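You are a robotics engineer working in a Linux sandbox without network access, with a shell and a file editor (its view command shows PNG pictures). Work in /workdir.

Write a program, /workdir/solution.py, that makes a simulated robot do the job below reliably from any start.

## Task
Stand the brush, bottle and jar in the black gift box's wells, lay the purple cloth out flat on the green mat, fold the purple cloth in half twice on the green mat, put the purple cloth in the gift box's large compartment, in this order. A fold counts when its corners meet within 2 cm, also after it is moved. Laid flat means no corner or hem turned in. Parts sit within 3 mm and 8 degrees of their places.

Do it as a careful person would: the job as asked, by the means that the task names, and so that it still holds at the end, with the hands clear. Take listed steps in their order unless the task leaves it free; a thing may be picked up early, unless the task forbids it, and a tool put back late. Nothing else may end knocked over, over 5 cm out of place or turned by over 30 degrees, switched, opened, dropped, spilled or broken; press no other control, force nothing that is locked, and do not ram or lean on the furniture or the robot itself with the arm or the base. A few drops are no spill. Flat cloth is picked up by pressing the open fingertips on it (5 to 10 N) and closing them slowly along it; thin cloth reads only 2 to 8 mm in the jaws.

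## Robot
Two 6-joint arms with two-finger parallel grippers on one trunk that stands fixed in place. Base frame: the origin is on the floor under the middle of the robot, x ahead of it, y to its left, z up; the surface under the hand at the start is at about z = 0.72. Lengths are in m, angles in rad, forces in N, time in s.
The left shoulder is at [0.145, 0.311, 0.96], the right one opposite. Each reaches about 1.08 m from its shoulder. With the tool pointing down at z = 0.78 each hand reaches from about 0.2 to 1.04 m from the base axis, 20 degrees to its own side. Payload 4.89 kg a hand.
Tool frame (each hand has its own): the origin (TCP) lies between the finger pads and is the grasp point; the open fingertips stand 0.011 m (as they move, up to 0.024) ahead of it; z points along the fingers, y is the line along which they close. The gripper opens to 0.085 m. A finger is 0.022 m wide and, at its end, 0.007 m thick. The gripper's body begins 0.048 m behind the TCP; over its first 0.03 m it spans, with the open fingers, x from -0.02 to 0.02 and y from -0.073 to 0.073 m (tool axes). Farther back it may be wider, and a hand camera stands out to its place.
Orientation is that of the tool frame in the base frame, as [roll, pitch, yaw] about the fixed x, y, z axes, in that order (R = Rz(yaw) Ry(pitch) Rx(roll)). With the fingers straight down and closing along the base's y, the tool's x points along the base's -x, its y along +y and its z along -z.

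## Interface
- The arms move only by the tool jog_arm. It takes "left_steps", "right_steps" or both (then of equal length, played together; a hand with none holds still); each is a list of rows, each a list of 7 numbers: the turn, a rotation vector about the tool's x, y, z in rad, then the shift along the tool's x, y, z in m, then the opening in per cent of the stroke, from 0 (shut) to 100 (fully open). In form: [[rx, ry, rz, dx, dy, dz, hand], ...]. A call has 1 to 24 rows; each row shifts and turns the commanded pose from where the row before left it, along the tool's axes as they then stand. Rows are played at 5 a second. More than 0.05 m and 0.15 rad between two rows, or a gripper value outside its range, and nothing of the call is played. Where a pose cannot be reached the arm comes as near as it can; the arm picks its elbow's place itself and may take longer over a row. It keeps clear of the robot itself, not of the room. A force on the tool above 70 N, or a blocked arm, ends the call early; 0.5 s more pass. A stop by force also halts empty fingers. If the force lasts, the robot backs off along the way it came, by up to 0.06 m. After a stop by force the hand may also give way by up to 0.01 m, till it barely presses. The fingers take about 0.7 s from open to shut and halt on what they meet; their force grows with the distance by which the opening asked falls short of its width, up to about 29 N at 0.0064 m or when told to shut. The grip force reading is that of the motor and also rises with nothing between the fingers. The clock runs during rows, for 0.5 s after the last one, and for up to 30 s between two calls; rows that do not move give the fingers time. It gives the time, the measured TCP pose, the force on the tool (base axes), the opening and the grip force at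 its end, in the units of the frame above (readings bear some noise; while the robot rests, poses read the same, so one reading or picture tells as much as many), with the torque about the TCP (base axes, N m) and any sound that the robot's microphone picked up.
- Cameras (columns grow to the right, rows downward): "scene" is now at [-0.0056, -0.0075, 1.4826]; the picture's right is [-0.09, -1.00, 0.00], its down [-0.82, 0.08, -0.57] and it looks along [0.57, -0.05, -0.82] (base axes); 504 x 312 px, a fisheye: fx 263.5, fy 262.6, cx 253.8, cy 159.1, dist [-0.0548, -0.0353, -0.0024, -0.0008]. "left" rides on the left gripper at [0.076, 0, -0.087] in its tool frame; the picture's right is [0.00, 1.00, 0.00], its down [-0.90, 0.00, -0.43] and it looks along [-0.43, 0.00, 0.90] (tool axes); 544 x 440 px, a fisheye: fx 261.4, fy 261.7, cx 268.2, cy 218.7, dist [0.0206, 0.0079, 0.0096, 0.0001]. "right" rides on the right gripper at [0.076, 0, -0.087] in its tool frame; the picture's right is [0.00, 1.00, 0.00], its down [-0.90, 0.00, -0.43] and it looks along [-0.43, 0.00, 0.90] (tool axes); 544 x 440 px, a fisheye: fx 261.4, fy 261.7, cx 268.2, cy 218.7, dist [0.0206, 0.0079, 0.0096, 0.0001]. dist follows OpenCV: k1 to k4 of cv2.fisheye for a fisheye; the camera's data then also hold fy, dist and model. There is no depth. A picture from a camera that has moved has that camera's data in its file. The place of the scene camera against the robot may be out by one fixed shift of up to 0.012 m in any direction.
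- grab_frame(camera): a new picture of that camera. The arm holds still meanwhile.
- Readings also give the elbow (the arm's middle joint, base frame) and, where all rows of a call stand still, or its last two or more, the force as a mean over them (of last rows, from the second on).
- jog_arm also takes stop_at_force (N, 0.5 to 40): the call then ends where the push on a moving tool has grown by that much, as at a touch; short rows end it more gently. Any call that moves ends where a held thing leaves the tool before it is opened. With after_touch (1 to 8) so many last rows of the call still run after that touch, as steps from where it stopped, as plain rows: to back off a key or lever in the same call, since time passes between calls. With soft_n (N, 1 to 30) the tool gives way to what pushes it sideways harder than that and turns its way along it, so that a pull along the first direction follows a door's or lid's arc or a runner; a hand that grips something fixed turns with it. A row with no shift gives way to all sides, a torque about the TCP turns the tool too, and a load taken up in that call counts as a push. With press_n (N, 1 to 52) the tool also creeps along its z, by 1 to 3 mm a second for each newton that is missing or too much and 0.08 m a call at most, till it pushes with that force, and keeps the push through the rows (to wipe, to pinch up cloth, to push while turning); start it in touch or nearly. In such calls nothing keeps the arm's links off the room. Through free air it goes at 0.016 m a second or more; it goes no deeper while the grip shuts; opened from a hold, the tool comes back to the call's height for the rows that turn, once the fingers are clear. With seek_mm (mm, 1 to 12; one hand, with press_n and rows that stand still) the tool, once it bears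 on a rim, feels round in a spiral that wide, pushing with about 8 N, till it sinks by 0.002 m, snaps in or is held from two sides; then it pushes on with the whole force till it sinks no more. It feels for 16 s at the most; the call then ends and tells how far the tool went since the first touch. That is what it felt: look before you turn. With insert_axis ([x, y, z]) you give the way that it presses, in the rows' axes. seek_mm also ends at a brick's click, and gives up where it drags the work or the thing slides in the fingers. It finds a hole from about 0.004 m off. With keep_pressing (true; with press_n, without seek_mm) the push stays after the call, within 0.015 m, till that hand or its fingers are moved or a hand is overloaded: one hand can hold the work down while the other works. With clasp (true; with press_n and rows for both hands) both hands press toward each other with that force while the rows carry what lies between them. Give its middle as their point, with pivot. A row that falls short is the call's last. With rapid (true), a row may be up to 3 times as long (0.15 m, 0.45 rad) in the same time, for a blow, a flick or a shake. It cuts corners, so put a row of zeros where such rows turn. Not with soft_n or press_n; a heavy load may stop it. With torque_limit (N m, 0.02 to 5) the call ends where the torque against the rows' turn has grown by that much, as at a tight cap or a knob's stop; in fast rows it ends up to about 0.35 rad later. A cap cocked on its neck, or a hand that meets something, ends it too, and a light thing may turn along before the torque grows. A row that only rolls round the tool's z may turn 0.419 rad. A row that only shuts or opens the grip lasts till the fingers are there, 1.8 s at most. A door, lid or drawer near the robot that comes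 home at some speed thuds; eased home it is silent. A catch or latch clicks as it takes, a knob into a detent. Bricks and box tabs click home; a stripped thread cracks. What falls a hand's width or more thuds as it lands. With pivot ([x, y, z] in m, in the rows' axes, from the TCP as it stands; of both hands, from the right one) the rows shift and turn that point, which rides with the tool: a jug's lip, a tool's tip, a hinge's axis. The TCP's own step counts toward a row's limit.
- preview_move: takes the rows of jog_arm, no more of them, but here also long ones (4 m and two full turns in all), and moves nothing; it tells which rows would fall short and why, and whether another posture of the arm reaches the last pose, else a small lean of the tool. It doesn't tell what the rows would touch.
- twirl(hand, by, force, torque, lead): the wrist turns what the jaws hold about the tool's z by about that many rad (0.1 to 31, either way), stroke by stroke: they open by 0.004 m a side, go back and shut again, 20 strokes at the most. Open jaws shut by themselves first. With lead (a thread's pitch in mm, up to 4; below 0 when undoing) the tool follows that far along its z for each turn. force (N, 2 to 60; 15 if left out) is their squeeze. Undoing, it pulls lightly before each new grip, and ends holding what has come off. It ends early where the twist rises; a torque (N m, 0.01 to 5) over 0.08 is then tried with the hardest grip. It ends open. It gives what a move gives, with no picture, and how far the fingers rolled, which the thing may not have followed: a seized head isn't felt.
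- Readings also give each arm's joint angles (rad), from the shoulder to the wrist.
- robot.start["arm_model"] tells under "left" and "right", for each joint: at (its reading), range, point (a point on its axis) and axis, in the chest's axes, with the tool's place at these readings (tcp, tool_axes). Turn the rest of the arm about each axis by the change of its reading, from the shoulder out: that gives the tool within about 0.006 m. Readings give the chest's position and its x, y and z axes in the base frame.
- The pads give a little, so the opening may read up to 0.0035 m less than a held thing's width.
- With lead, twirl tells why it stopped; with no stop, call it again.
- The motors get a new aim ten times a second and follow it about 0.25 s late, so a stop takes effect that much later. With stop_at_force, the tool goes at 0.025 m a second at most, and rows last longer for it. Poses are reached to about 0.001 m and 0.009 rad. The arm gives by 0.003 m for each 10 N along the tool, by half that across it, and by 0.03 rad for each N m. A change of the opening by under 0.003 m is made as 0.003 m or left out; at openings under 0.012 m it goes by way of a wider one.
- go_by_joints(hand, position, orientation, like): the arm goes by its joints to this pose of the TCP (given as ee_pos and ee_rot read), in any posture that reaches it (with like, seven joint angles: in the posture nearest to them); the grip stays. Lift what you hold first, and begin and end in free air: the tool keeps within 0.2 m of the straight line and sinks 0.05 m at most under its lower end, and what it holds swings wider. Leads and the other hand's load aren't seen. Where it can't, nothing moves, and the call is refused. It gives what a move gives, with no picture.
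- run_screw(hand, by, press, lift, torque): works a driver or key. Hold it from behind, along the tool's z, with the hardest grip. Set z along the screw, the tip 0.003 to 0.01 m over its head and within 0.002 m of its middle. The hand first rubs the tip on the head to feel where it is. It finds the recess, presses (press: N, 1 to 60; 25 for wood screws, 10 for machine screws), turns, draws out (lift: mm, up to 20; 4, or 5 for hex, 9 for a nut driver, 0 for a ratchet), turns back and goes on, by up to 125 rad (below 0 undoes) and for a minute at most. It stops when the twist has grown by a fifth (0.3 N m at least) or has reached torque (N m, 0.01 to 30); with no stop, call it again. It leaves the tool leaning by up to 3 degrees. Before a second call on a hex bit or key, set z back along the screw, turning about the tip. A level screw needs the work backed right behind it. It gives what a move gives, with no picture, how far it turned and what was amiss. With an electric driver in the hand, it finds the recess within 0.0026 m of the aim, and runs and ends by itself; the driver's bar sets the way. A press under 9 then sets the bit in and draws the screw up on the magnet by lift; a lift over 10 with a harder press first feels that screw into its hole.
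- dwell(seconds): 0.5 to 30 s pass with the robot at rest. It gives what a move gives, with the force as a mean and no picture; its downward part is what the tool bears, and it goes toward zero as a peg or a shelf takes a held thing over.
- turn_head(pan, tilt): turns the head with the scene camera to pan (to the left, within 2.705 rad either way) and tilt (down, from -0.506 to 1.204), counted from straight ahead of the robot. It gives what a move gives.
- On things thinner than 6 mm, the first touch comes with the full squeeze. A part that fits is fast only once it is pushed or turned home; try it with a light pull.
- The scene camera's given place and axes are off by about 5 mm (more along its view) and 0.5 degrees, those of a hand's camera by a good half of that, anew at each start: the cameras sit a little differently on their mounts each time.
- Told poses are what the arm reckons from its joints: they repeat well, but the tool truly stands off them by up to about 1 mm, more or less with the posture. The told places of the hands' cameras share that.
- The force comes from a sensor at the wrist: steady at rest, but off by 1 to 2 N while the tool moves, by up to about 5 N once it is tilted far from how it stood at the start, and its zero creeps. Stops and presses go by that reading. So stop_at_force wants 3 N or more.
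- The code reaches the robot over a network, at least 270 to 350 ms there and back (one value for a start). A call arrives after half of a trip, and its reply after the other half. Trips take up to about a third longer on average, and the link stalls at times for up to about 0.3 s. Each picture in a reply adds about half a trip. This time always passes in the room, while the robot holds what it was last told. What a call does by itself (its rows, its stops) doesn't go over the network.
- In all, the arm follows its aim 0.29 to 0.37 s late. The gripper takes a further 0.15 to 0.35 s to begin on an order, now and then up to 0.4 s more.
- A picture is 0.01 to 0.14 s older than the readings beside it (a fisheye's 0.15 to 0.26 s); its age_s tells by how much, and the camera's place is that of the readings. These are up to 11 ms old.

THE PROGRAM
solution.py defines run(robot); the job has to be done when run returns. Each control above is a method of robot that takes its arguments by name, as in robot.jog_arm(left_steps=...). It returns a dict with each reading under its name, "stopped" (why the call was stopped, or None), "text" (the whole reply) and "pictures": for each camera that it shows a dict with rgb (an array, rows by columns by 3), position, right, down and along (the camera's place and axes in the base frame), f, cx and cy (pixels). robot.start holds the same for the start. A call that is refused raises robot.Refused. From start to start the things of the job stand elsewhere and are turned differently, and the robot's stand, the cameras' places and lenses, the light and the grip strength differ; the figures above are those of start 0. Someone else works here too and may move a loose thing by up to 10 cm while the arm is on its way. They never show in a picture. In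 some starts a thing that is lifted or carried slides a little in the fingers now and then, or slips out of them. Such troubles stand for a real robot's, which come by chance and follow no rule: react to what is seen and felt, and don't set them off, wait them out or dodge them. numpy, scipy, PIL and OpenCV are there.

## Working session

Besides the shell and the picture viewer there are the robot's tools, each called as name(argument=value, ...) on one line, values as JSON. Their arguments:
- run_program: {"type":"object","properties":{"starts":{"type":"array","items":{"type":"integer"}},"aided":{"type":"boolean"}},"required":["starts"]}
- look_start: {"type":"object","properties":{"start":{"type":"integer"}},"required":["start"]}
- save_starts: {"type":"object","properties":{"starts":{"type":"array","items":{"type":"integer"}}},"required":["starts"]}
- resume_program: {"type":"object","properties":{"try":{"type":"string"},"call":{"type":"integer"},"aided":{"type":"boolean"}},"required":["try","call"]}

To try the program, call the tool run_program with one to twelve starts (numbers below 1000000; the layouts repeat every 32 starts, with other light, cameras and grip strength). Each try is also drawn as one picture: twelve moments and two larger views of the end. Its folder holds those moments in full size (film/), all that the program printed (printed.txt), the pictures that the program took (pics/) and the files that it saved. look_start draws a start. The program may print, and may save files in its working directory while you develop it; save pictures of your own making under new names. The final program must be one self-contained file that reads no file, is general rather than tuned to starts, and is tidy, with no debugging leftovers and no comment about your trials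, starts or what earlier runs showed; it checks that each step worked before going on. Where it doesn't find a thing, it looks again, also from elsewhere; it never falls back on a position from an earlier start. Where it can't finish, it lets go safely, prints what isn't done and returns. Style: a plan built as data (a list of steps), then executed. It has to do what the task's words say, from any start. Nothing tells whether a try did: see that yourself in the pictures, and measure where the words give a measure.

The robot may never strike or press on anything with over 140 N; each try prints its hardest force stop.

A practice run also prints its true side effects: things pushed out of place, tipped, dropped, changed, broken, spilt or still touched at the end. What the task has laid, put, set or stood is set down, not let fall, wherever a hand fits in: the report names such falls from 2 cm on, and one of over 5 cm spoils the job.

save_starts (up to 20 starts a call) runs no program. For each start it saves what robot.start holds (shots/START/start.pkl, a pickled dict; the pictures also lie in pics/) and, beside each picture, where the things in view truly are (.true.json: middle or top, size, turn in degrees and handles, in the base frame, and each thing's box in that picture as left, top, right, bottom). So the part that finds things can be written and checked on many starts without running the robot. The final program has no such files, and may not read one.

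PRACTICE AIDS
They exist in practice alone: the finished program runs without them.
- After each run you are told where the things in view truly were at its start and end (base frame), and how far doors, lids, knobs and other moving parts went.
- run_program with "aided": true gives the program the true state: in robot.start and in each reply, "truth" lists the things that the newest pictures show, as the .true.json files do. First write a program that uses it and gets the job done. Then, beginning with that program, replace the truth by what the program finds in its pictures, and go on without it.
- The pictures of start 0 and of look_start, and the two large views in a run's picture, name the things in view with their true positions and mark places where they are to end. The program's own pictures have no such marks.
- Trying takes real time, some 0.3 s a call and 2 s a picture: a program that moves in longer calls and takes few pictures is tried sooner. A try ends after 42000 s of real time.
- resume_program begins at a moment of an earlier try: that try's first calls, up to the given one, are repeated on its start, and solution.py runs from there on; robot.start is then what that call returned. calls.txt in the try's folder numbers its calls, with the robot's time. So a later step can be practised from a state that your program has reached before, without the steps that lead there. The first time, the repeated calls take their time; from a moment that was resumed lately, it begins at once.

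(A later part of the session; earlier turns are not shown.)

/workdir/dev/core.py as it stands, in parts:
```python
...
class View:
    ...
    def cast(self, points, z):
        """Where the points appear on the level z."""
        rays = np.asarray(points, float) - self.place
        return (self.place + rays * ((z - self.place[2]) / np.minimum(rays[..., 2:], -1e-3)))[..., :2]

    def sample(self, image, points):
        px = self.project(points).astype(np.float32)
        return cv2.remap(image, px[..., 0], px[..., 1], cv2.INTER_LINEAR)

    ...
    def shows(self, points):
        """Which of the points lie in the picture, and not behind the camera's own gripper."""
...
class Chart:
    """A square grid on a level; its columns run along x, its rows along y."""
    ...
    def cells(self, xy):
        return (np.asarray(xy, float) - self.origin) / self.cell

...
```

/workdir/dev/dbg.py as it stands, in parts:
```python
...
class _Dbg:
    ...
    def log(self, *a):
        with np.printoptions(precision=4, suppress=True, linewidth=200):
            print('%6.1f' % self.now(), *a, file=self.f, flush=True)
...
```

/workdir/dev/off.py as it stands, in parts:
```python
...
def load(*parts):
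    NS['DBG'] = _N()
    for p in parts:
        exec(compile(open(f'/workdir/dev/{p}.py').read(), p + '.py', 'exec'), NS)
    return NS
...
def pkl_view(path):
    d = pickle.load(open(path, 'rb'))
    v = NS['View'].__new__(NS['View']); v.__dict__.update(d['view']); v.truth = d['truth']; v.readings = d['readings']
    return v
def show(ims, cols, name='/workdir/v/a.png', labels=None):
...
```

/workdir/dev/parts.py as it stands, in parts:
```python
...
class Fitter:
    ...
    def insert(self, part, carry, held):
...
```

```bash
cd /workdir; cat dev/things.py; cat dev/grid.py dev/off.py dev/e8.py
```

```text
# ---------------------------------------------------------------- seeing the mat

MAT = np.array([0.42, 0.44])     # its depth, and its width toward the gift box


def greenness(view):
    red, blue, _ = view.tints()
    return np.minimum(-red - 0.2, -blue - 0.06)


def mat_corners(views):
    """The mat's corners as the views show them together, or None."""
    chart = Chart((0.6, 0.0), 0.9, 0.004)
    green = np.any([view.shows(chart.points) & (view.sample(greenness(view), chart.points) > 0) for view in views], 0)
    for outline, area in chart.patches(ndimage.binary_opening(ndimage.binary_closing(green), iterations=3))[:1]:
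        corners = rectangle_round(outline)
        sides = np.linalg.norm(corners - np.roll(corners, 1, 0), axis=1)
        if area > 0.11 and 0.37 < sides.min() and sides.max() < 0.5:
            return corners
    return None


def mount_error(views, centre):
    """How a hand's camera sits off its told place: what makes the mat's lines fall together in its views."""
    points = Chart(centre, 0.2, 0.002).points
    on_mat = np.array([view.shows(points) & ndimage.binary_erosion(
        ndimage.binary_closing(view.sample(greenness(view), points) > 0, iterations=2), iterations=5) for view in views])
    used = on_mat & (on_mat.sum(0) > 1)
    error = np.zeros(6)
    for blur in (0.005, 0.002, 0.001):
        lines = []
        for view in views:
            light, width = view.tints()[2], blur * view.focal[0] / (view.place[2] - TABLE)
            ridges = cv2.morphologyEx(light, cv2.MORPH_TOPHAT, np.ones((5, 5), np.uint8))
            lines.append(cv2.GaussianBlur(ridges, (0, 0), width))

        def misfit(x):
            layers = np.array([view.remounted(x).sample(image, points) for view, image in zip(views, lines)])
            layers /= (layers * used).sum((1, 2), keepdims=True) / (used.sum((1, 2), keepdims=True) + 1e-9) + 1e-9
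            spread = (layers - (layers * used).sum(0) / np.maximum(used.sum(0), 1))[used]
            return np.concatenate([spread, x[:3] / 0.002, x[3:] / 0.004])
        error = refine(misfit, error, np.repeat([0.15 * blur, 0.5 * blur], 3), 6)
    return error


# ---------------------------------------------------------------- seeing the gift box

# The box's frame lies under its middle; x runs toward the insert with the wells.
BOX = np.array([0.29, 0.2, 0.03])
BOX_WALL, BOX_FLOOR, INSERT_TOP = 0.003, 0.004, 0.016
COMPARTMENT = np.array([-0.045, 0.0, BOX_FLOOR])
LONG_WELL, WIDE_WELL, NARROW_WELL = (0.095, 0.034), (0.074, -0.06), (0.1195, -0.06)


def ring(radius, count=24):
    return radius * heading(np.arange(count) * 2 * np.pi / count).T


def oblong(size, spacing):
    """Points along an oblong's sides, and the outward way at each."""
    points, ways = [], []
    for way in np.array([(1, 0), (0, 1), (-1, 0), (0, -1)]):
        reach = abs(leftward(way) @ size) / 2 - spacing / 2
        for along in np.linspace(-reach, reach, int(2 * reach / spacing) + 1):
            points.append(way * np.asarray(size) / 2 + along * leftward(way))
            ways.append(way)
    return np.array(points), np.array(ways, float)


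def box_edges():
    """Points on the box's sharp edges, and the way to the dark side of each."""
    outer, inner = oblong(BOX[:2] - 0.002, 0.008), oblong(BOX[:2] - 2 * BOX_WALL, 0.008)
    slot = oblong((0.036, 0.102), 0.004)
    edges = [(outer[0], BOX[2], -outer[1]), (inner[0], BOX[2], inner[1]), (slot[0] + LONG_WELL, INSERT_TOP, -slot[1]),
             (ring(0.017) + WIDE_WELL, INSERT_TOP, -ring(1)), (ring(0.015) + NARROW_WELL, INSERT_TOP, -ring(1))]
    return np.vstack([at_height(xy, z) for xy, z, _ in edges]), np.vstack([at_height(way, 0) for *_, way in edges])


def box_roughly(view, near, half):
    """Where a dark rim round a pale compartment and a grey insert fits best, and how well."""
    chart = Chart(near, half + 0.19, 0.005, TABLE + 0.027)
    light = np.where(view.shows(chart.points), view.sample(view.tints()[2], chart.points), np.nan)
    light = np.nan_to_num(light, nan=np.nanmedian(light) if np.isfinite(light).any() else 0.0).astype(np.float32)
    light = cv2.GaussianBlur(light, (0, 0), 1.0)
    around = Chart((0, 0), 0.1875, chart.cell).points[..., :2] + chart.cell / 2
    best = (-1.0, None)
    for yaw in np.radians(np.arange(0, 360, 4)):
        u, v = around @ heading(yaw), around @ leftward(heading(yaw))
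        beyond = np.maximum(np.abs(u) - BOX[0] / 2, np.abs(v) - BOX[1] / 2)
        pattern = np.select([beyond > 0.004, beyond > -0.01, u > 0.05], [0.0, -1.0, 0.3], 0.75).astype(np.float32)
        match = cv2.matchTemplate(light, cv2.GaussianBlur(pattern, (0, 0), 1.0), cv2.TM_CCOEFF_NORMED)
        _, score, _, cell = cv2.minMaxLoc(match)
        if score > best[0]:
            centre = chart.place(np.add(cell, len(pattern) // 2))
            best = (score, Frame(at_height(centre, TABLE + 0.008), turned(UP * yaw)))
    return best


def box_closely(views, guess, play=(0.012, 0.006, 0.003, 0.0015)):
    """The box's frame fitted to its edges in the views, and the share of the edges that were found."""
    points, ways = box_edges()
    lights = [view.tints()[2] for view in views]
    stiffness = np.array([0, 0, 1, 0.6, 0.6, 0]) * (0.3 if len(views) > 1 else 30)
    change = np.zeros(6)
    for reach in play:
        box, found, looked_for = guess.nudged(change), [], 0
        offsets = np.linspace(-reach, reach, 41)
        for view, light in zip(views, lights):
            dark = ways @ box.axes.T
            sight = view.place - box(points)
            facing = ((sight * dark).sum(1) > 0.12 * sight[:, 2]) & view.shows(box(points))
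            if not facing.any():
                continue
            across = box(points[facing])[:, None] + dark[facing][:, None] * offsets[:, None]
            step = 0.0007 * dark[facing][:, None]
            drop = np.exp(view.sample(light, across - step)) - np.exp(view.sample(light, across + step))
            best = (drop * (1 - 0.5 * (offsets / reach) ** 2)).argmax(1)
            rows = np.arange(len(best))
            clear = (drop[rows, best] > 6) & (best > 0) & (best < len(offsets) - 1)
            found.append((view, points[facing][clear], dark[facing][clear], across[rows, best][clear]))
            looked_for += facing.sum()
        if sum(len(each[1]) for each in found) < 25:
            return guess, 0.0

        def misfit(x):
            model = guess.nudged(x)
            return np.concatenate([((view.cast(model(own), seen[:, 2:]) - seen[:, :2]) * dark[:, :2]).sum(1)
                                   for view, own, dark, seen in found] + [x * stiffness])
        change = refine(misfit, change, np.repeat([0.001, 0.01], 3), 6, reach / 5)
    return guess.nudged(change), float((np.abs(misfit(change)[:-6]) < 0.0008).sum() / looked_for)


# ---------------------------------------------------------------- seeing the parts

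# A part is a stack of convex pieces on its foot; `coloured` marks those that show its tell-tale colour.
# It is gripped at the height `hold`, with the fingers ending no lower than `lowest`.
Piece = namedtuple("Piece", "points coloured")
Part = namedtuple("Part", "name pieces colour faintest width height round well hold lowest")


def turned_piece(profile, coloured):
    return Piece(np.vstack([at_height(ring(radius), z) for z, radius in profile]), coloured)


def block_piece(profile, size, coloured):
    corners = np.array([(1, 1), (-1, 1), (-1, -1), (1, -1)])
    return Piece(np.vstack([at_height(corners * (np.divide(size, 2) - inset), z)
                            for z, slim in profile for inset in (slim + np.array([(0, 0.002), (0.002, 0)]))]), coloured)


BRUSH = Part("brush", [block_piece([(0, 0), (0.008, 0)], (0.034, 0.1), True),
                       block_piece([(0.008, 0), (0.027, 0), (0.03, 0.003)], (0.034, 0.1), True)],
             lambda red, blue, light: np.minimum(red, 3 * (0.12 - blue)), 0.19,
             width=0.034, height=0.03, round=False, well=LONG_WELL, hold=0.022, lowest=0.0145)
BOTTLE = Part("bottle", [turned_piece([(0, 0.016), (0.012, 0.016)], True),
                         turned_piece([(0.012, 0.0162), (0.045, 0.0162)], False),
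                         turned_piece([(0.045, 0.016), (0.051, 0.016), (0.06, 0.008)], True),
                         turned_piece([(0.06, 0.009), (0.076, 0.009)], False)],
              lambda red, blue, light: np.minimum(blue - red - 0.1, 4 * blue), 0.43,
              width=0.032, height=0.076, round=True, well=WIDE_WELL, hold=0.042, lowest=0.03)
JAR = Part("jar", [turned_piece([(0, 0.0135), (0.017, 0.0135)], False),
                   turned_piece([(0.017, 0.014), (0.024, 0.014)], True)],
           lambda red, blue, light: np.minimum(-blue - 0.1, 3 * (0.42 - np.abs(red))) * (red > -0.15), 0.28,
           width=0.028, height=0.024, round=True, well=NARROW_WELL, hold=0.02, lowest=0.014)
PARTS = (BRUSH, BOTTLE, JAR)


def drawn(part, frame, view, chart, sunk):
    """How much of each of the chart's cells the part's colour would cover in a view."""
    canvas = np.zeros((3 * chart.size,) * 2, np.uint8)
    eye = frame.inverse()(view.place)[2]
    for piece in sorted(part.pieces, key=lambda piece: -abs(piece.points[:, 2].mean() - eye)):
        points = np.maximum(piece.points, (-1, -1, sunk))
        cells = (chart.cells(view.cast(frame(points), chart.z)) * 3 + 1) * 16
        cv2.fillConvexPoly(canvas, cv2.convexHull(np.clip(cells, -2e4, 2e4).round().astype(np.int32)),
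                           255 * piece.coloured, shift=4)
    return cv2.resize(canvas, (chart.size,) * 2, interpolation=cv2.INTER_AREA).astype(np.float32) / 255


def part_closely(part, views, guess, blurs=(4, 1.5, 0.8), sunk=0.0):
    """The part's frame fitted to its colour in the views, and how well the two overlap."""
    middle = guess(UP * part.height / 2)
    cell = np.mean([length(view.place - middle) / view.focal[0] for view in views])
    size = np.linalg.norm(np.vstack([piece.points for piece in part.pieces]) - UP * part.height / 2, axis=1).max()
    chart = Chart(middle, 1.25 * size + 14 * cell, cell, middle[2])
    shown = np.array([view.shows(chart.points) for view in views])
    seen = np.array([view.sample(part.colour(*view.tints()), chart.points) for view in views]) * shown
    if (seen > part.faintest).sum() < 12:
        return guess, 0.0
    seen = np.clip((seen / np.percentile(seen[seen > part.faintest], 60) - 0.38) / 0.3, 0, 1)
    centred, foot = Frame(middle, guess.axes), Frame(-UP * part.height / 2, np.eye(3))
    stiffness = np.array([0, 0, 100, 0, 0, 0.5, 3.0])
    stiffness[3:5] = 300 if part.round else 15

    def expected(x):
        """The colour as the cameras would show it; the last number lets its edge creep in or out."""
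        layers = [cv2.GaussianBlur(drawn(part, centred.nudged(x[:6]) * foot, view, chart, sunk), (0, 0), 1.6)
                  for view in views]
        return np.clip((np.array(layers) - 0.55 + x[6]) / 0.4 + 0.5, 0, 1) * shown

    change = np.zeros(7)
    for blur in blurs:
        def misfit(x):
            apart = [cv2.GaussianBlur(layer, (0, 0), blur).ravel() for layer in (expected(x) - seen).astype(np.float32)]
            return np.concatenate(apart + [x * stiffness])
        change = refine(misfit, change, np.append(np.repeat([1.0, 1 / size], 3) * cell * max(0.5, blur / 3), 0.05), 6)
    model = expected(change)
    near = ndimage.maximum_filter(model, (1, 9, 9)) > 0
    overlap = np.minimum(model, seen).sum() / (np.maximum(model, seen * near).sum() + 12)
    DBG.creep = change[6]  # dbg
    return centred.nudged(change[:6]) * foot, float(overlap)


def resting_frames(part, xy, way):
    """The ways the part may rest with its colour seen at xy and stretched along `way`."""
    foot = at_height(xy, TABLE + 0.006)
    if not part.round:
        return [Frame(foot, turned(UP * (way + np.pi / 2)))]
    frames = [Frame(foot, np.eye(3))]
    for yaw in np.arange(6) * np.pi / 3:
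        axes = turned(UP * yaw) @ turned([0, np.pi / 2, 0])
        frames.append(Frame(foot + UP * part.width / 2 - axes[:, 2] * part.height * 0.6, axes))
    return frames


def spot_part(part, views, near, half):
    """The part's frame where it fits best within `half` of `near`, and how well it fits."""
    level = TABLE + 0.006 + 0.7 * part.height
    chart = Chart(near, half, max(0.001, half / 250), level)
    face = part.width * (part.width if part.round else 0.1)
    places, best = [], (None, 0.0)
    for view in views:
        mask = view.shows(chart.points) & (view.sample(part.colour(*view.tints()), chart.points) > part.faintest)
        for outline, area in chart.patches(ndimage.binary_opening(mask)):
            corners = rectangle_round(outline)
            long_side = max(corners[1] - corners[0], corners[2] - corners[1], key=length)
            centre = corners.mean(0)
            if 0.15 * face < area < 2.6 * face and all(length(centre - other) > 0.012 for other, _ in places):
                places.append((centre, bearing(long_side)))
    for centre, way in sorted(places, key=lambda each: length(each[0] - near[:2]))[:8]:
        seeing = [view for view in views if view.shows(at_height(centre, level))]
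        for guess in resting_frames(part, centre, way) if seeing else []:
            frame, overlap = part_closely(part, seeing, guess, (4, 1.5))
            if overlap > best[1] and -0.012 < frame(UP * part.height / 2)[2] - TABLE < 0.075:
                best = frame, overlap
            if best[1] > 0.75:
                return best
    return best
"""grid.py RUNPREFIX CELL [pattern] : one row per start of the debug pictures"""
import sys,glob,re,os
from PIL import Image, ImageDraw
pre,cell=sys.argv[1],int(sys.argv[2]); pat=sys.argv[3] if len(sys.argv)>3 else ''
only=sys.argv[4].split(',') if len(sys.argv)>4 else None
runs=sorted(glob.glob(f'/workdir/runs/{pre}_*'),key=lambda r:int(re.findall(r'start(\d+)',r)[0]))
if only: runs=[r for r in runs if re.findall(r'start(\d+)',r)[0] in only]
rows=[[(re.findall(r'start(\d+)',r)[0],f) for f in sorted(glob.glob(r+'/d/*.png')) if re.search(pat,os.path.basename(f))] for r in runs]
maxc=2000//cell
if max(map(len,rows))>maxc or max(map(len,rows))*2<=maxc or os.environ.get('FLOW'):
    flat=[x for r in rows for x in r]; rows=[flat[i:i+maxc] for i in range(0,len(flat),maxc)]
W=Image.new('RGB',(cell*max(map(len,rows)),cell*len(rows)))
for i,r in enumerate(rows):
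    for j,(s,f) in enumerate(r):
        im=Image.open(f).convert('RGB'); im.thumbnail((cell,cell),Image.LANCZOS) if max(im.size)>=cell else None
        if max(im.size)<cell: k=cell/max(im.size); im=im.resize((int(im.width*k),int(im.height*k)),Image.LANCZOS)
        ImageDraw.Draw(im).text((2,2),s+':'+os.path.basename(f)[:-4],fill=(255,255,0))
        W.paste(im,(j*cell,i*cell))
W.save('/workdir/v/a.png'); print(W.size)
"""offline helpers"""
import sys, json, pickle, glob, os
sys.path.insert(0, '/workdir/dev')
import numpy as np, cv2
from PIL import Image
NS = {}
class _N:
    def __getattr__(s, k): return lambda *a, **k: None
def load(*parts):
    NS['DBG'] = _N()
    for p in parts:
        exec(compile(open(f'/workdir/dev/{p}.py').read(), p + '.py', 'exec'), NS)
    return NS
def file_view(path):
    j = json.load(open(path + '.json'))
    j = j.get('camera', j)
    j['rgb'] = np.array(Image.open(path + '.png').convert('RGB'))
    v = NS['View'](j); v.opening = None if 'scene' in path else 100
    return v
def pkl_view(path):
    d = pickle.load(open(path, 'rb'))
    v = NS['View'].__new__(NS['View']); v.__dict__.update(d['view']); v.truth = d['truth']; v.readings = d['readings']
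    return v
def show(ims, cols, name='/workdir/v/a.png', labels=None):
    h = max(i.shape[0] for i in ims); w = max(i.shape[1] for i in ims)
    rows = (len(ims) + cols - 1) // cols
    W = np.zeros((rows * h, cols * w, 3), np.uint8)
    for k, i in enumerate(ims):
        if i.ndim == 2: i = np.dstack([i] * 3)
        i = np.ascontiguousarray(i.astype(np.uint8))
        if labels: cv2.putText(i, str(labels[k]), (2, 11), cv2.FONT_HERSHEY_PLAIN, 0.9, (255, 255, 0), 1)
        W[(k // cols) * h:(k // cols) * h + i.shape[0], (k % cols) * w:(k % cols) * w + i.shape[1]] = i
    cv2.imwrite(name, W[..., ::-1]); print(W.shape)

def run(robot):
    room = Workplace(robot); DBG.arms = room.arms; DBG.note(robot.start); fitter = Fitter(room)
    steps = [room.survey, room.calibrate] + [lambda k, p=p: fitter.stand(p, k) for p in PARTS]
    for step in steps:
        for k in range(3):
            try:
                step(k); break
            except Trouble as t:
                DBG.log('TROUBLE', t)
                room.arms.set_grips({h: min(STROKE, room.arms.opening(h) + 0.01) for h in HANDS})
                room.arms.move({h: [room.arms.raised(h, room.LOW)] for h in HANDS})
            except Exception:
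                DBG.log(traceback.format_exc()); print('crash'); return
    room.park(*HANDS); room.arms.look('scene')
    DBG.log('real', time.time() - DBG.t0)
```

```bash
cd /workdir; python dev/grid.py 012 166 "" 4,8,9,10,13,16; pip list 2>/dev/null | head -40; ls runs/012_start8/d/*.png | wc -l
```

```text
(1992, 830)
13
```

View /workdir/v/a.png

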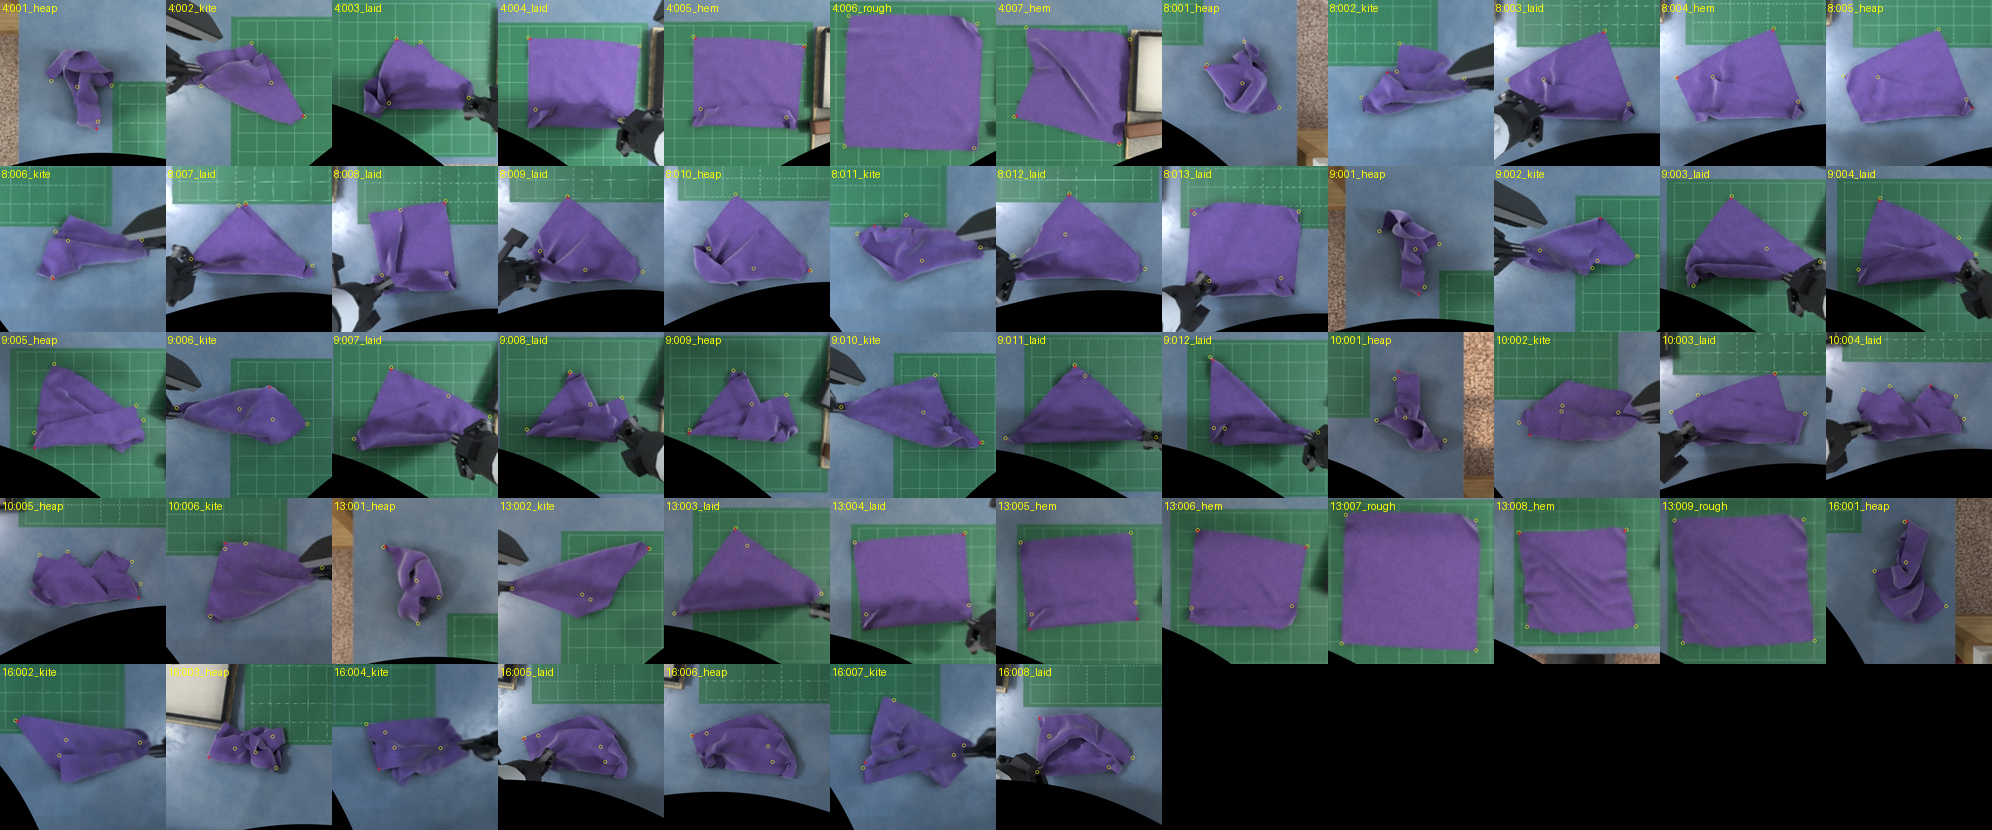

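```bash
cd /workdir; for s in 8 9; do echo "== $s"; grep -v "still there\|seen\|mount\|mat \[" runs/012_start$s/log.txt | sed 's/sides \[[^]]*\]//; s/  */ /g' | cut -c1-170 | tail -n +2; done | head -120
```

```text
== 8
 101.7 heap v 21 open 0.24 top 52 [[-198, -324, 46], [-308, -319, 1], [-373, -417, 1], [-259, -225, 1]]
 117.6 pinch right [ 0.746 -0.348 0.001 0.003] 0.0084
 119.8 holds [0.0043]
 135.3 kite v 22 open 0.37 top 58 [[-223, -107, 5], [-291, -13, 1], [-148, -115, 1], [-241, -286, 6]]
 146.6 pinch left [ 0.747 -1.052 -0.002 -0.004] 0.0023
 148.1 holds [0.0023]
 154.7 span 0.189 0.242
 169.4 laid v 23 open 0.61 top 27 [[-294, 151, 8], [-295, 248, 1], [-165, -11, 1], [-359, -75, 4]]
 179.9 hem v 24 open 0.62 top 33 [[-293, 151, 8], [-295, 248, 1], [-165, -11, 1], [-359, -75, 4]]
 199.0 pinch right [0.744 1.192 0.002 0.001] 0.0
 205.0 pinch left [ 0.744 -0.313 -0.001 0.002] 0.0023
 206.5 holds [0.0, 0.0023]
 216.3 heap v 27 open 0.65 top 28 [[-287, 156, 6], [-284, 247, 1], [-160, -6, 1], [-346, -79, 5]]
 230.2 pinch right [ 0.745 -0.196 0.002 -0.002] 0.0032
 231.8 holds [0.0029]
 247.7 kite v 28 open 0.31 top 42 [[-222, -66, 9], [-343, -57, 1], [-246, -99, 1], [-243, -294, 22]]
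 263.1 pinch left [ 0.747 -1.507 0.002 -0.002] 0.0084
 265.4 holds [0.0035]
 272.2 span 0.235 0.294
 286.9 laid v 29 open 0.41 top 28 [[-212, 47, 5], [-353, 172, 0], [-206, 28, 1], [-372, -149, 5]]
 303.4 pinch right [0.745 1.367 0.002 0.003] 0.0072
 305.6 holds [0.002]
 310.3 span 0.172 0.181
 325.6 laid v 30 open 0.53 top 25 [[-338, -13, 2], [-343, 158, 1], [-170, 109, 5], [-146, -11, 4]]
 337.4 pinch right [0.744 0.869 0. 0.003] 0.0023
 338.9 holds [0.0023]
 346.5 span 0.237 0.29
 361.2 laid v 31 open 0.48 top 28 [[-388, 22, 12], [-338, 142, 0], [-192, 70, 1], [-393, -129, 3]]
 375.8 heap v 32 open 0.51 top 26 [[-388, 22, 12], [-336, 140, 1], [-192, 70, 1], [-393, -129, 3]]
 388.6 pinch right [ 0.745 -0.233 -0.005 0.002] 0.0023
 390.1 holds [0.0023]
 406.1 kite v 33 open 0.39 top 39 [[-298, -149, 9], [-226, 21, 13], [-177, -108, 1], [-262, -305, 5]]
 417.3 pinch left [ 0.744 -1.405 0.002 0. ] 0.0023
 418.9 holds [0.0023]
 425.9 span 0.258 0.324
 440.5 laid v 34 open 0.54 top 47 [[-293, 34, 1], [-349, 172, 35], [-184, 23, 1], [-385, -178, 2]]
 453.8 pinch right [ 0.744 1.658 -0.002 0.004] 0.0
 455.4 holds [0.0]
 465.6 pinch right [ 0.742 1.667 0.001 -0.002] 0.0023
 467.1 holds [0.0023]
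 471.9 span 0.189 0.195
 487.0 laid v 35 open 0.77 top 43 [[-169, 186, 1], [-348, 147, 33], [-341, -44, 6], [-164, -91, 14]]
 492.3 TROUBLE 
 492.3 real 3906.486355781555
== 9
 105.4 heap v 21 open 0.18 top 79 [[167, -256, 1], [267, -280, 1], [315, -376, 5], [281, -217, 1]]
 122.1 pinch left [ 0.748 -1.256 0.002 0. ] 0.0067
 124.3 holds [0.0024]
 141.2 kite v 22 open 0.35 top 38 [[65, -308, 8], [38, -155, 21], [50, -50, 1], [18, -168, 26]]
 157.1 pinch right [ 0.745 1.401 -0. 0. ] 0.0053
 159.3 holds [0.0024]
 166.7 span 0.192 0.242
 184.4 laid v 23 open 0.55 top 38 [[-72, -145, 1], [165, -44, 1], [-9, 191, 1], [25, 49, 1]]
 196.5 pinch left [ 0.744 -1.489 -0.002 -0.002] 0.0024
 198.1 holds [0.0024]
 203.9 span 0.225 0.259
 221.2 laid v 24 open 0.53 top 25 [[158, -101, 1], [-31, -159, 1], [53, 107, 5], [9, 153, 3]]
 233.0 pinch left [ 0.744 -1.142 -0. 0.004] 0.0
 234.6 holds [0.0]
 244.6 pinch left [ 0.742 -1.14 -0. 0.002] 0.0084
 246.3 holds [0.0029]
 258.4 heap v 25 open 0.5 top 31 [[167, -98, 4], [-15, -150, 1], [58, 120, 3], [18, 139, 3]]
 270.8 pinch left [0.745 0.763 0.001 0.003] 0.0072
 273.0 holds [0.0031]
 288.4 kite v 26 open 0.37 top 47 [[75, -190, 1], [79, -356, 20], [49, -102, 4], [36, -10, 6]]
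 304.9 pinch right [ 0.748 1.43 -0. 0.002] 0.0067
 307.0 holds [0.0031]
 313.1 span 0.224 0.261
 330.7 laid v 27 open 0.53 top 29 [[140, -62, 1], [-49, -161, 8], [65, 89, 4], [9, 199, 1]]
 347.8 pinch left [ 0.744 -1.222 0.004 -0.002] 0.0053
 350.0 holds [0.0019]
 356.5 span 0.214 0.244
 374.1 laid v 28 open 0.34 top 33 [[-36, -144, 7], [117, -29, 8], [30, 25, 21], [49, 109, 1]]
 386.8 heap v 29 open 0.36 top 32 [[-40, -145, 10], [117, -29, 8], [28, 20, 21], [52, 112, 1]]
 399.5 pinch left [ 0.745 0.287 0.001 -0.001] 0.0024
 401.2 holds [0.0024]
 417.0 kite v 30 open 0.45 top 36 [[68, -352, 12], [53, -135, 1], [-26, 22, 1], [152, -103, 1]]
 429.2 pinch right [ 0.745 -0.234 0.005 -0.002] 0.0017
 430.9 holds [0.0017]
 436.9 span 0.331 0.369
 454.6 laid v 31 open 0.51 top 21 [[-65, -266, 6], [129, -82, 8], [-63, 134, 4], [100, -55, 4]]
 471.5 pinch left [ 0.745 -1.449 0.001 0. ] 0.0053
 473.7 holds [0.0031]
 478.5 span 0.227 0.235
 493.8 laid v 32 open 0.39 top 22 [[164, -154, 14], [-25, -145, 4], [-36, 132, 1], [-26, -115, 13]]
 499.0 TROUBLE 
 499.0 real 3910.143632411957
```

```bash
cd /workdir; python dev/grid.py 012 166 "" 19,20,21,25,27,31
```

```text
(1992, 830)
```

View /workdir/v/a.png

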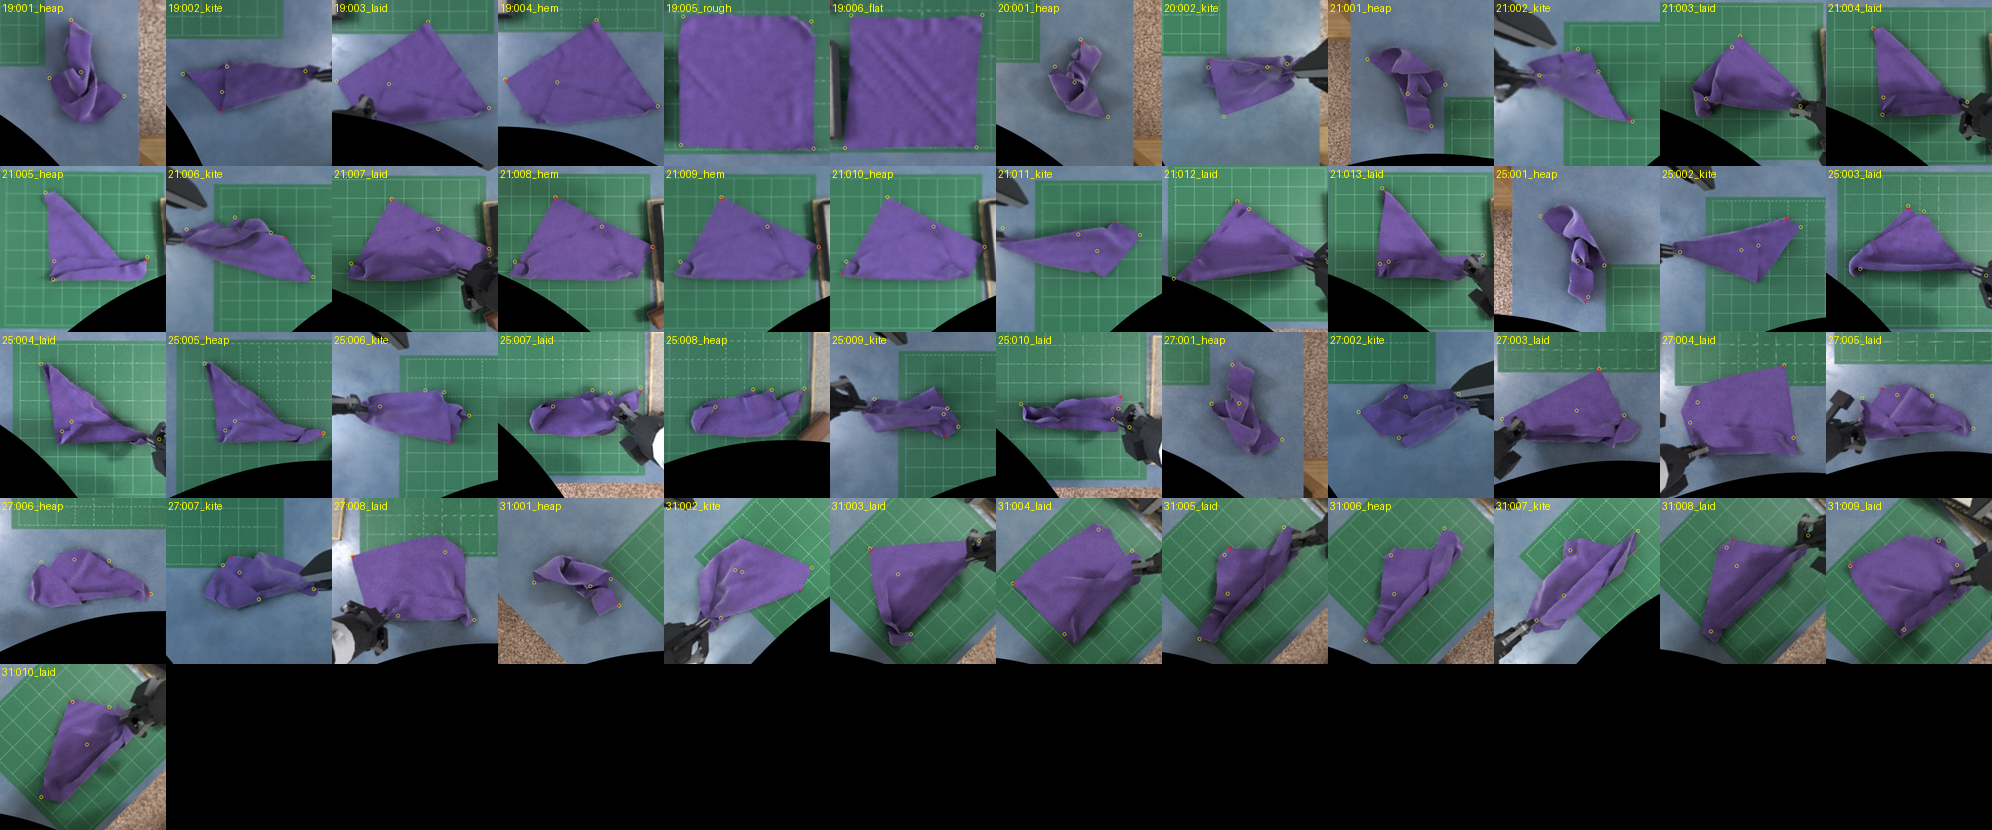

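```bash
cd /workdir; cat > t/lay.py <<'E'
import sys; sys.path.insert(0,'dev')
from off import *
N=load('core'); globals().update(N)
ims=[];lab=[]
for s in [8,10,16,19,20,27,31,4,9,13,21,25]:
    vs=[pkl_view(f'runs/012_start{s}/d/v00{i}.pkl') for i in (1,2,3)]
    ch=Chart((0.55,0),0.9,0.0055)
    im=np.zeros((ch.size,ch.size,3),np.uint8)
    for v in vs:
        m=v.shows(ch.points); im[m]=v.sample(v.rgb,ch.points)[m]
    for y in (-.42,.42):
        c=tuple(ch.cells((0.06,y)).astype(int).tolist()); cv2.circle(im,c,int(.926/ch.cell),(255,255,0),1)
    for x in np.arange(0.2,1.1,.2):
        for y in np.arange(-.6,.7,.2): cv2.circle(im,tuple(ch.cells((x,y)).astype(int).tolist()),1,(255,0,0),-1)
    im=im.transpose(1,0,2)[::-1,::-1][45:270]
    ims.append(im);lab.append(s)
show(ims,4,labels=lab)
E
python t/lay.py; grep -h -B1 "holds" runs/012_*/log.txt | grep holds | awk '{print $3,$4}' | tr -d '[],' | tr ' ' '\n' | grep . | sort -n | uniq -c | tr '\n' ';'
```

```text
(675, 1308, 3)
     11 0.0;      1 0.0008;      1 0.0012;      1 0.0013;      4 0.0016;      4 0.0017;      2 0.0019;     15 0.002;      1 0.0021;     15 0.0023;     10 0.0024;      1 0.0026;      3 0.0027;      3 0.0028;      3 0.0029;      4 0.0031;      2 0.0032;      3 0.0035;      1 0.0036;      1 0.0037;      4 0.0043;      1 0.0045;      1 0.0055;      1 0.0056;      1 0.0068;
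```

View /workdir/v/a.png

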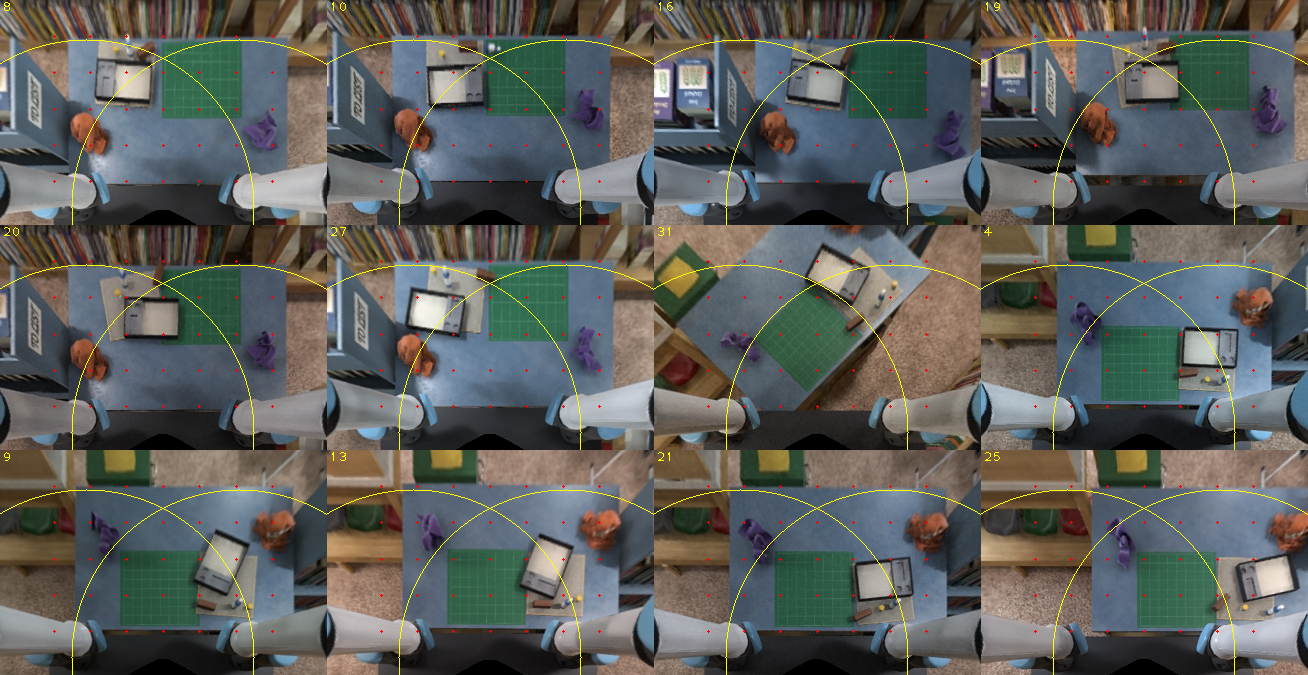

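```bash
cd /workdir; for s in 4 10 16 20 27 19 13; do echo "== $s"; grep -n -B3 "stopped\|SHORT" runs/012_start$s/log.txt | grep -v "still there\|seen" | sed 's/sides \[[^]]*\]//; s/\[\[.*//; s/  */ /g' | cut -c1-150; done | head -90; grep -n "left the tool" runs/012_*/calls.txt | cut -c1-200 | head; sed -n 60,66p runs/012_start4/calls.txt | cut -c1-250
```

```text
== 4
40- 335.0 pinch right [ 0.744 2.114 -0.002 -0.006] 0.0012
41- 336.5 holds [0.002, 0.0012]
42- 340.5 TROUBLE the purple cloth slipped from the fingers
43: 342.6 stopped stopped in row 7 (right hand): the held thing left the tool; the commanded pose is now the measured one
== 10
28- 267.4 holds [0.0013]
29- 273.0 span 0.214 0.236
30- 274.2 TROUBLE the purple cloth slipped from the fingers
31: 276.3 stopped stopped in row 6 (left hand): the held thing left the tool; the commanded pose is now the measured one
== 16
11- 153.8 pinch left [ 0.746 -0.273 0.195 -0.051] 0.002
12- 155.5 holds [0.002]
13: 160.6 stopped stopped in row 6 (right hand): the held thing left the tool; the commanded pose is now the measured one
--
36- 322.1 span 0.226 0.229
37- 336.8 laid v 28 open 0.39 top 55 
39: 345.2 SHORT {'right': (array([ 0.505, -0.254, 0.857, 2.491, -0.003, 0.004]), array([ 0.505, -0.254, 0.812, 2.487, 0. , 0. ]))} t: 345.2
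--
44-left_moment: [-0.15, -0.09, 0.05]
45-left_opening: 0.00
46- 345.2 TROUBLE an arm was held up on its way
47: 349.5 SHORT {'left': (array([ 0.39 , -0.238, 0.756, -0.618, -0. , 0.005]), array([ 0.39 , -0.238, 0.806, -0.618, -0. , 0.005]))} t: 349.5
== 20
11- 152.5 pinch left [ 0.747 -0.969 0.086 -0.131] 0.0037
12- 154.0 holds [0.0037]
13- 159.9 TROUBLE the purple cloth slipped from the fingers
14: 161.7 stopped stopped in row 6 (right hand): the held thing left the tool; the commanded pose is now the measured one
== 27
38- 348.5 span 0.206 0.23
39- 363.6 laid v 28 open 0.67 top 30 
41: 372.3 SHORT {'right': (array([ 0.535, 0.006, 0.854, 2.949, -0.003, -0. ]), array([0.535, 0.006, 0.812, 2.946, 0. , 0. ]))} t: 372.3
--
47-left_grasp_force: 41.2
48-left_joint
49- 372.3 TROUBLE an arm was held up on its way
50: 376.8 SHORT {'left': (array([ 0.39 , -0.061, 0.758, -0.903, -0. , -0.003]), array([ 0.39 , -0.061, 0.807, -0.903, -0. , -0.003]))} t: 376.8
== 19
34- 307.9 pinch left [ 0.745 -1.627 0.002 -0. ] 0.0029
35- 317.2 pinch right [ 0.745 -1.623 -0.004 -0.003] 0.0081
36: 318.9 stopped stopped in row 3 (right hand): the held thing left the tool; the commanded pose is now the measured one
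== 13
47- 378.8 holds [0.002, 0.0]
48- 388.4 rough v 37 open 0.9 top 16 
50: 403.1 SHORT {'left': (array([ 0.276, 0.189, 0.745, 0.833, 0.036, -0.029]), array([0.265, 0.197, 0.746, 0.847, 0. , 0. ])), 'right': (array([ 0.55 
--
56-left_grasp_force: 19.9
57-left_join
58- 403.1 ironed [0.0016 0.001 ] 
59: 409.0 SHORT {'left': (array([ 0.484, 0.173, 0.782, -0.686, -0.036, 0.027]), array([ 0.493, 0.162, 0.794, -0.704, 0. , 0. ])), 'right': (array([ 0.
60 143.1 s jog_arm
61 144.7 s jog_arm
62 147.2 s jog_arm
63 148.8 s jog_arm
64 150.5 s jog_arm
65 159.2 s jog_arm
66 161.4 s jog_arm
```

```bash
cd /workdir; for f in runs/012_*/log.txt; do awk -v F=$f '/ v [0-9]+ open/{tag=$2; v=$4} /pinch (left|right)/{p=p" | "$3" "$(NF)} /holds/{ if ($0 ~ /0\.0[],]|0\.000|0\.001[23]/) print F, $1, tag, v, p, $3,$4; p=""}' $f; done | sed 's/runs.012_//; s/.log.txt//'; cat > t/z.py <<'E'
import sys; sys.path.insert(0,'dev')
from off import *
N=load('core','things','sheet'); globals().update(N)
import re
ims=[];lab=[]
for s,v in [(4,0),(13,0),(19,0)]:
    txt=open(f'runs/012_start{s}/log.txt').read()
    v=int(re.search(r'rough v (\d+)',txt).group(1))
    w=pkl_view(f'runs/012_start{s}/d/v{v:03d}.pkl'); c=np.array(w.truth['purple cloth']['own_corners'])
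    print(s,c.round(3).tolist(), w.truth['purple cloth'])
    for p in c:
        ch=Chart(p,0.05,0.0004,0.722); im=w.sample(w.rgb,ch.points).copy()
        cv2.circle(im,tuple(ch.cells(w.cast(p,0.722)).round().astype(int).tolist()),4,(255,255,0),1)
        ims.append(im.transpose(1,0,2)[::-1,::-1]); lab.append(f'{s} z{p[2]}')
show(ims,6,labels=lab)
E
python t/z.py
```

```text
start10 267.4 kite 26  | left 0.0013 [0.0013] 
start13 378.8 hem 34  | right 0.002 | left 0.0 [0.002, 0.0]
start19 149.7 kite 22  | left 0.0 [0.0] 
start21 148.3 kite 22  | right 0.0 [0.0] 
start25 248.9 heap 25  | left 0.0 [0.0] 
start25 393.9 kite 29  | right 0.0008 [0.0008] 
start27 127.0 heap 21  | right 0.0 [0.0] 
start27 247.4 laid 24  | right 0.0 [0.0] 
start31 385.0 laid 30  | left 0.0 [0.0] 
start4 144.7 kite 22  | right 0.0 [0.0] 
start4 336.5 hem 31  | left 0.002 | right 0.0012 [0.002, 0.0012]
start8 206.5 hem 24  | right 0.0 | left 0.0023 [0.0, 0.0023]
start8 455.4 laid 34  | right 0.0 [0.0] 
start9 234.6 laid 24  | left 0.0 [0.0] 
4 [[0.616, 0.13, 0.721], [0.333, 0.139, 0.721], [0.329, -0.142, 0.74], [0.599, -0.149, 0.721]] {'name': 'purple cloth', 'centre': [0.474, -0.009, 0.722], 'corners': [[0.599, -0.149, 0.721], [0.616, 0.13, 0.721], [0.333, 0.139, 0.721], [0.329, -0.142, 0.74]], 'top_z': 0.74, 'own_corners': [[0.616, 0.13, 0.721], [0.333, 0.139, 0.721], [0.329, -0.142, 0.74], [0.599, -0.149, 0.721]], 'lies_open': 0.96}
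13 [[0.321, -0.108, 0.721], [0.336, 0.184, 0.723], [0.615, 0.175, 0.721], [0.603, -0.108, 0.721]] {'name': 'purple cloth', 'centre': [0.474, 0.034, 0.722], 'corners': [[0.603, -0.108, 0.721], [0.615, 0.175, 0.721], [0.336, 0.184, 0.723], [0.321, -0.108, 0.721]], 'top_z': 0.733, 'own_corners': [[0.321, -0.108, 0.721], [0.336, 0.184, 0.723], [0.615, 0.175, 0.721], [0.603, -0.108, 0.721]], 'lies_open': 0.98}
19 [[0.611, -0.51, 0.736], [0.887, -0.505, 0.722], [0.898, -0.227, 0.721], [0.619, -0.222, 0.723]] {'name': 'purple cloth', 'centre': [0.758, -0.367, 0.722], 'corners': [[0.898, -0.227, 0.721], [0.619, -0.222, 0.723], [0.611, -0.51, 0.736], [0.887, -0.505, 0.722]], 'top_z': 0.736, 'own_corners': [[0.611, -0.51, 0.736], [0.887, -0.505, 0.722], [0.898, -0.227, 0.721], [0.619, -0.222, 0.723]], 'lies_open': 0.96}
(500, 1500, 3)
```

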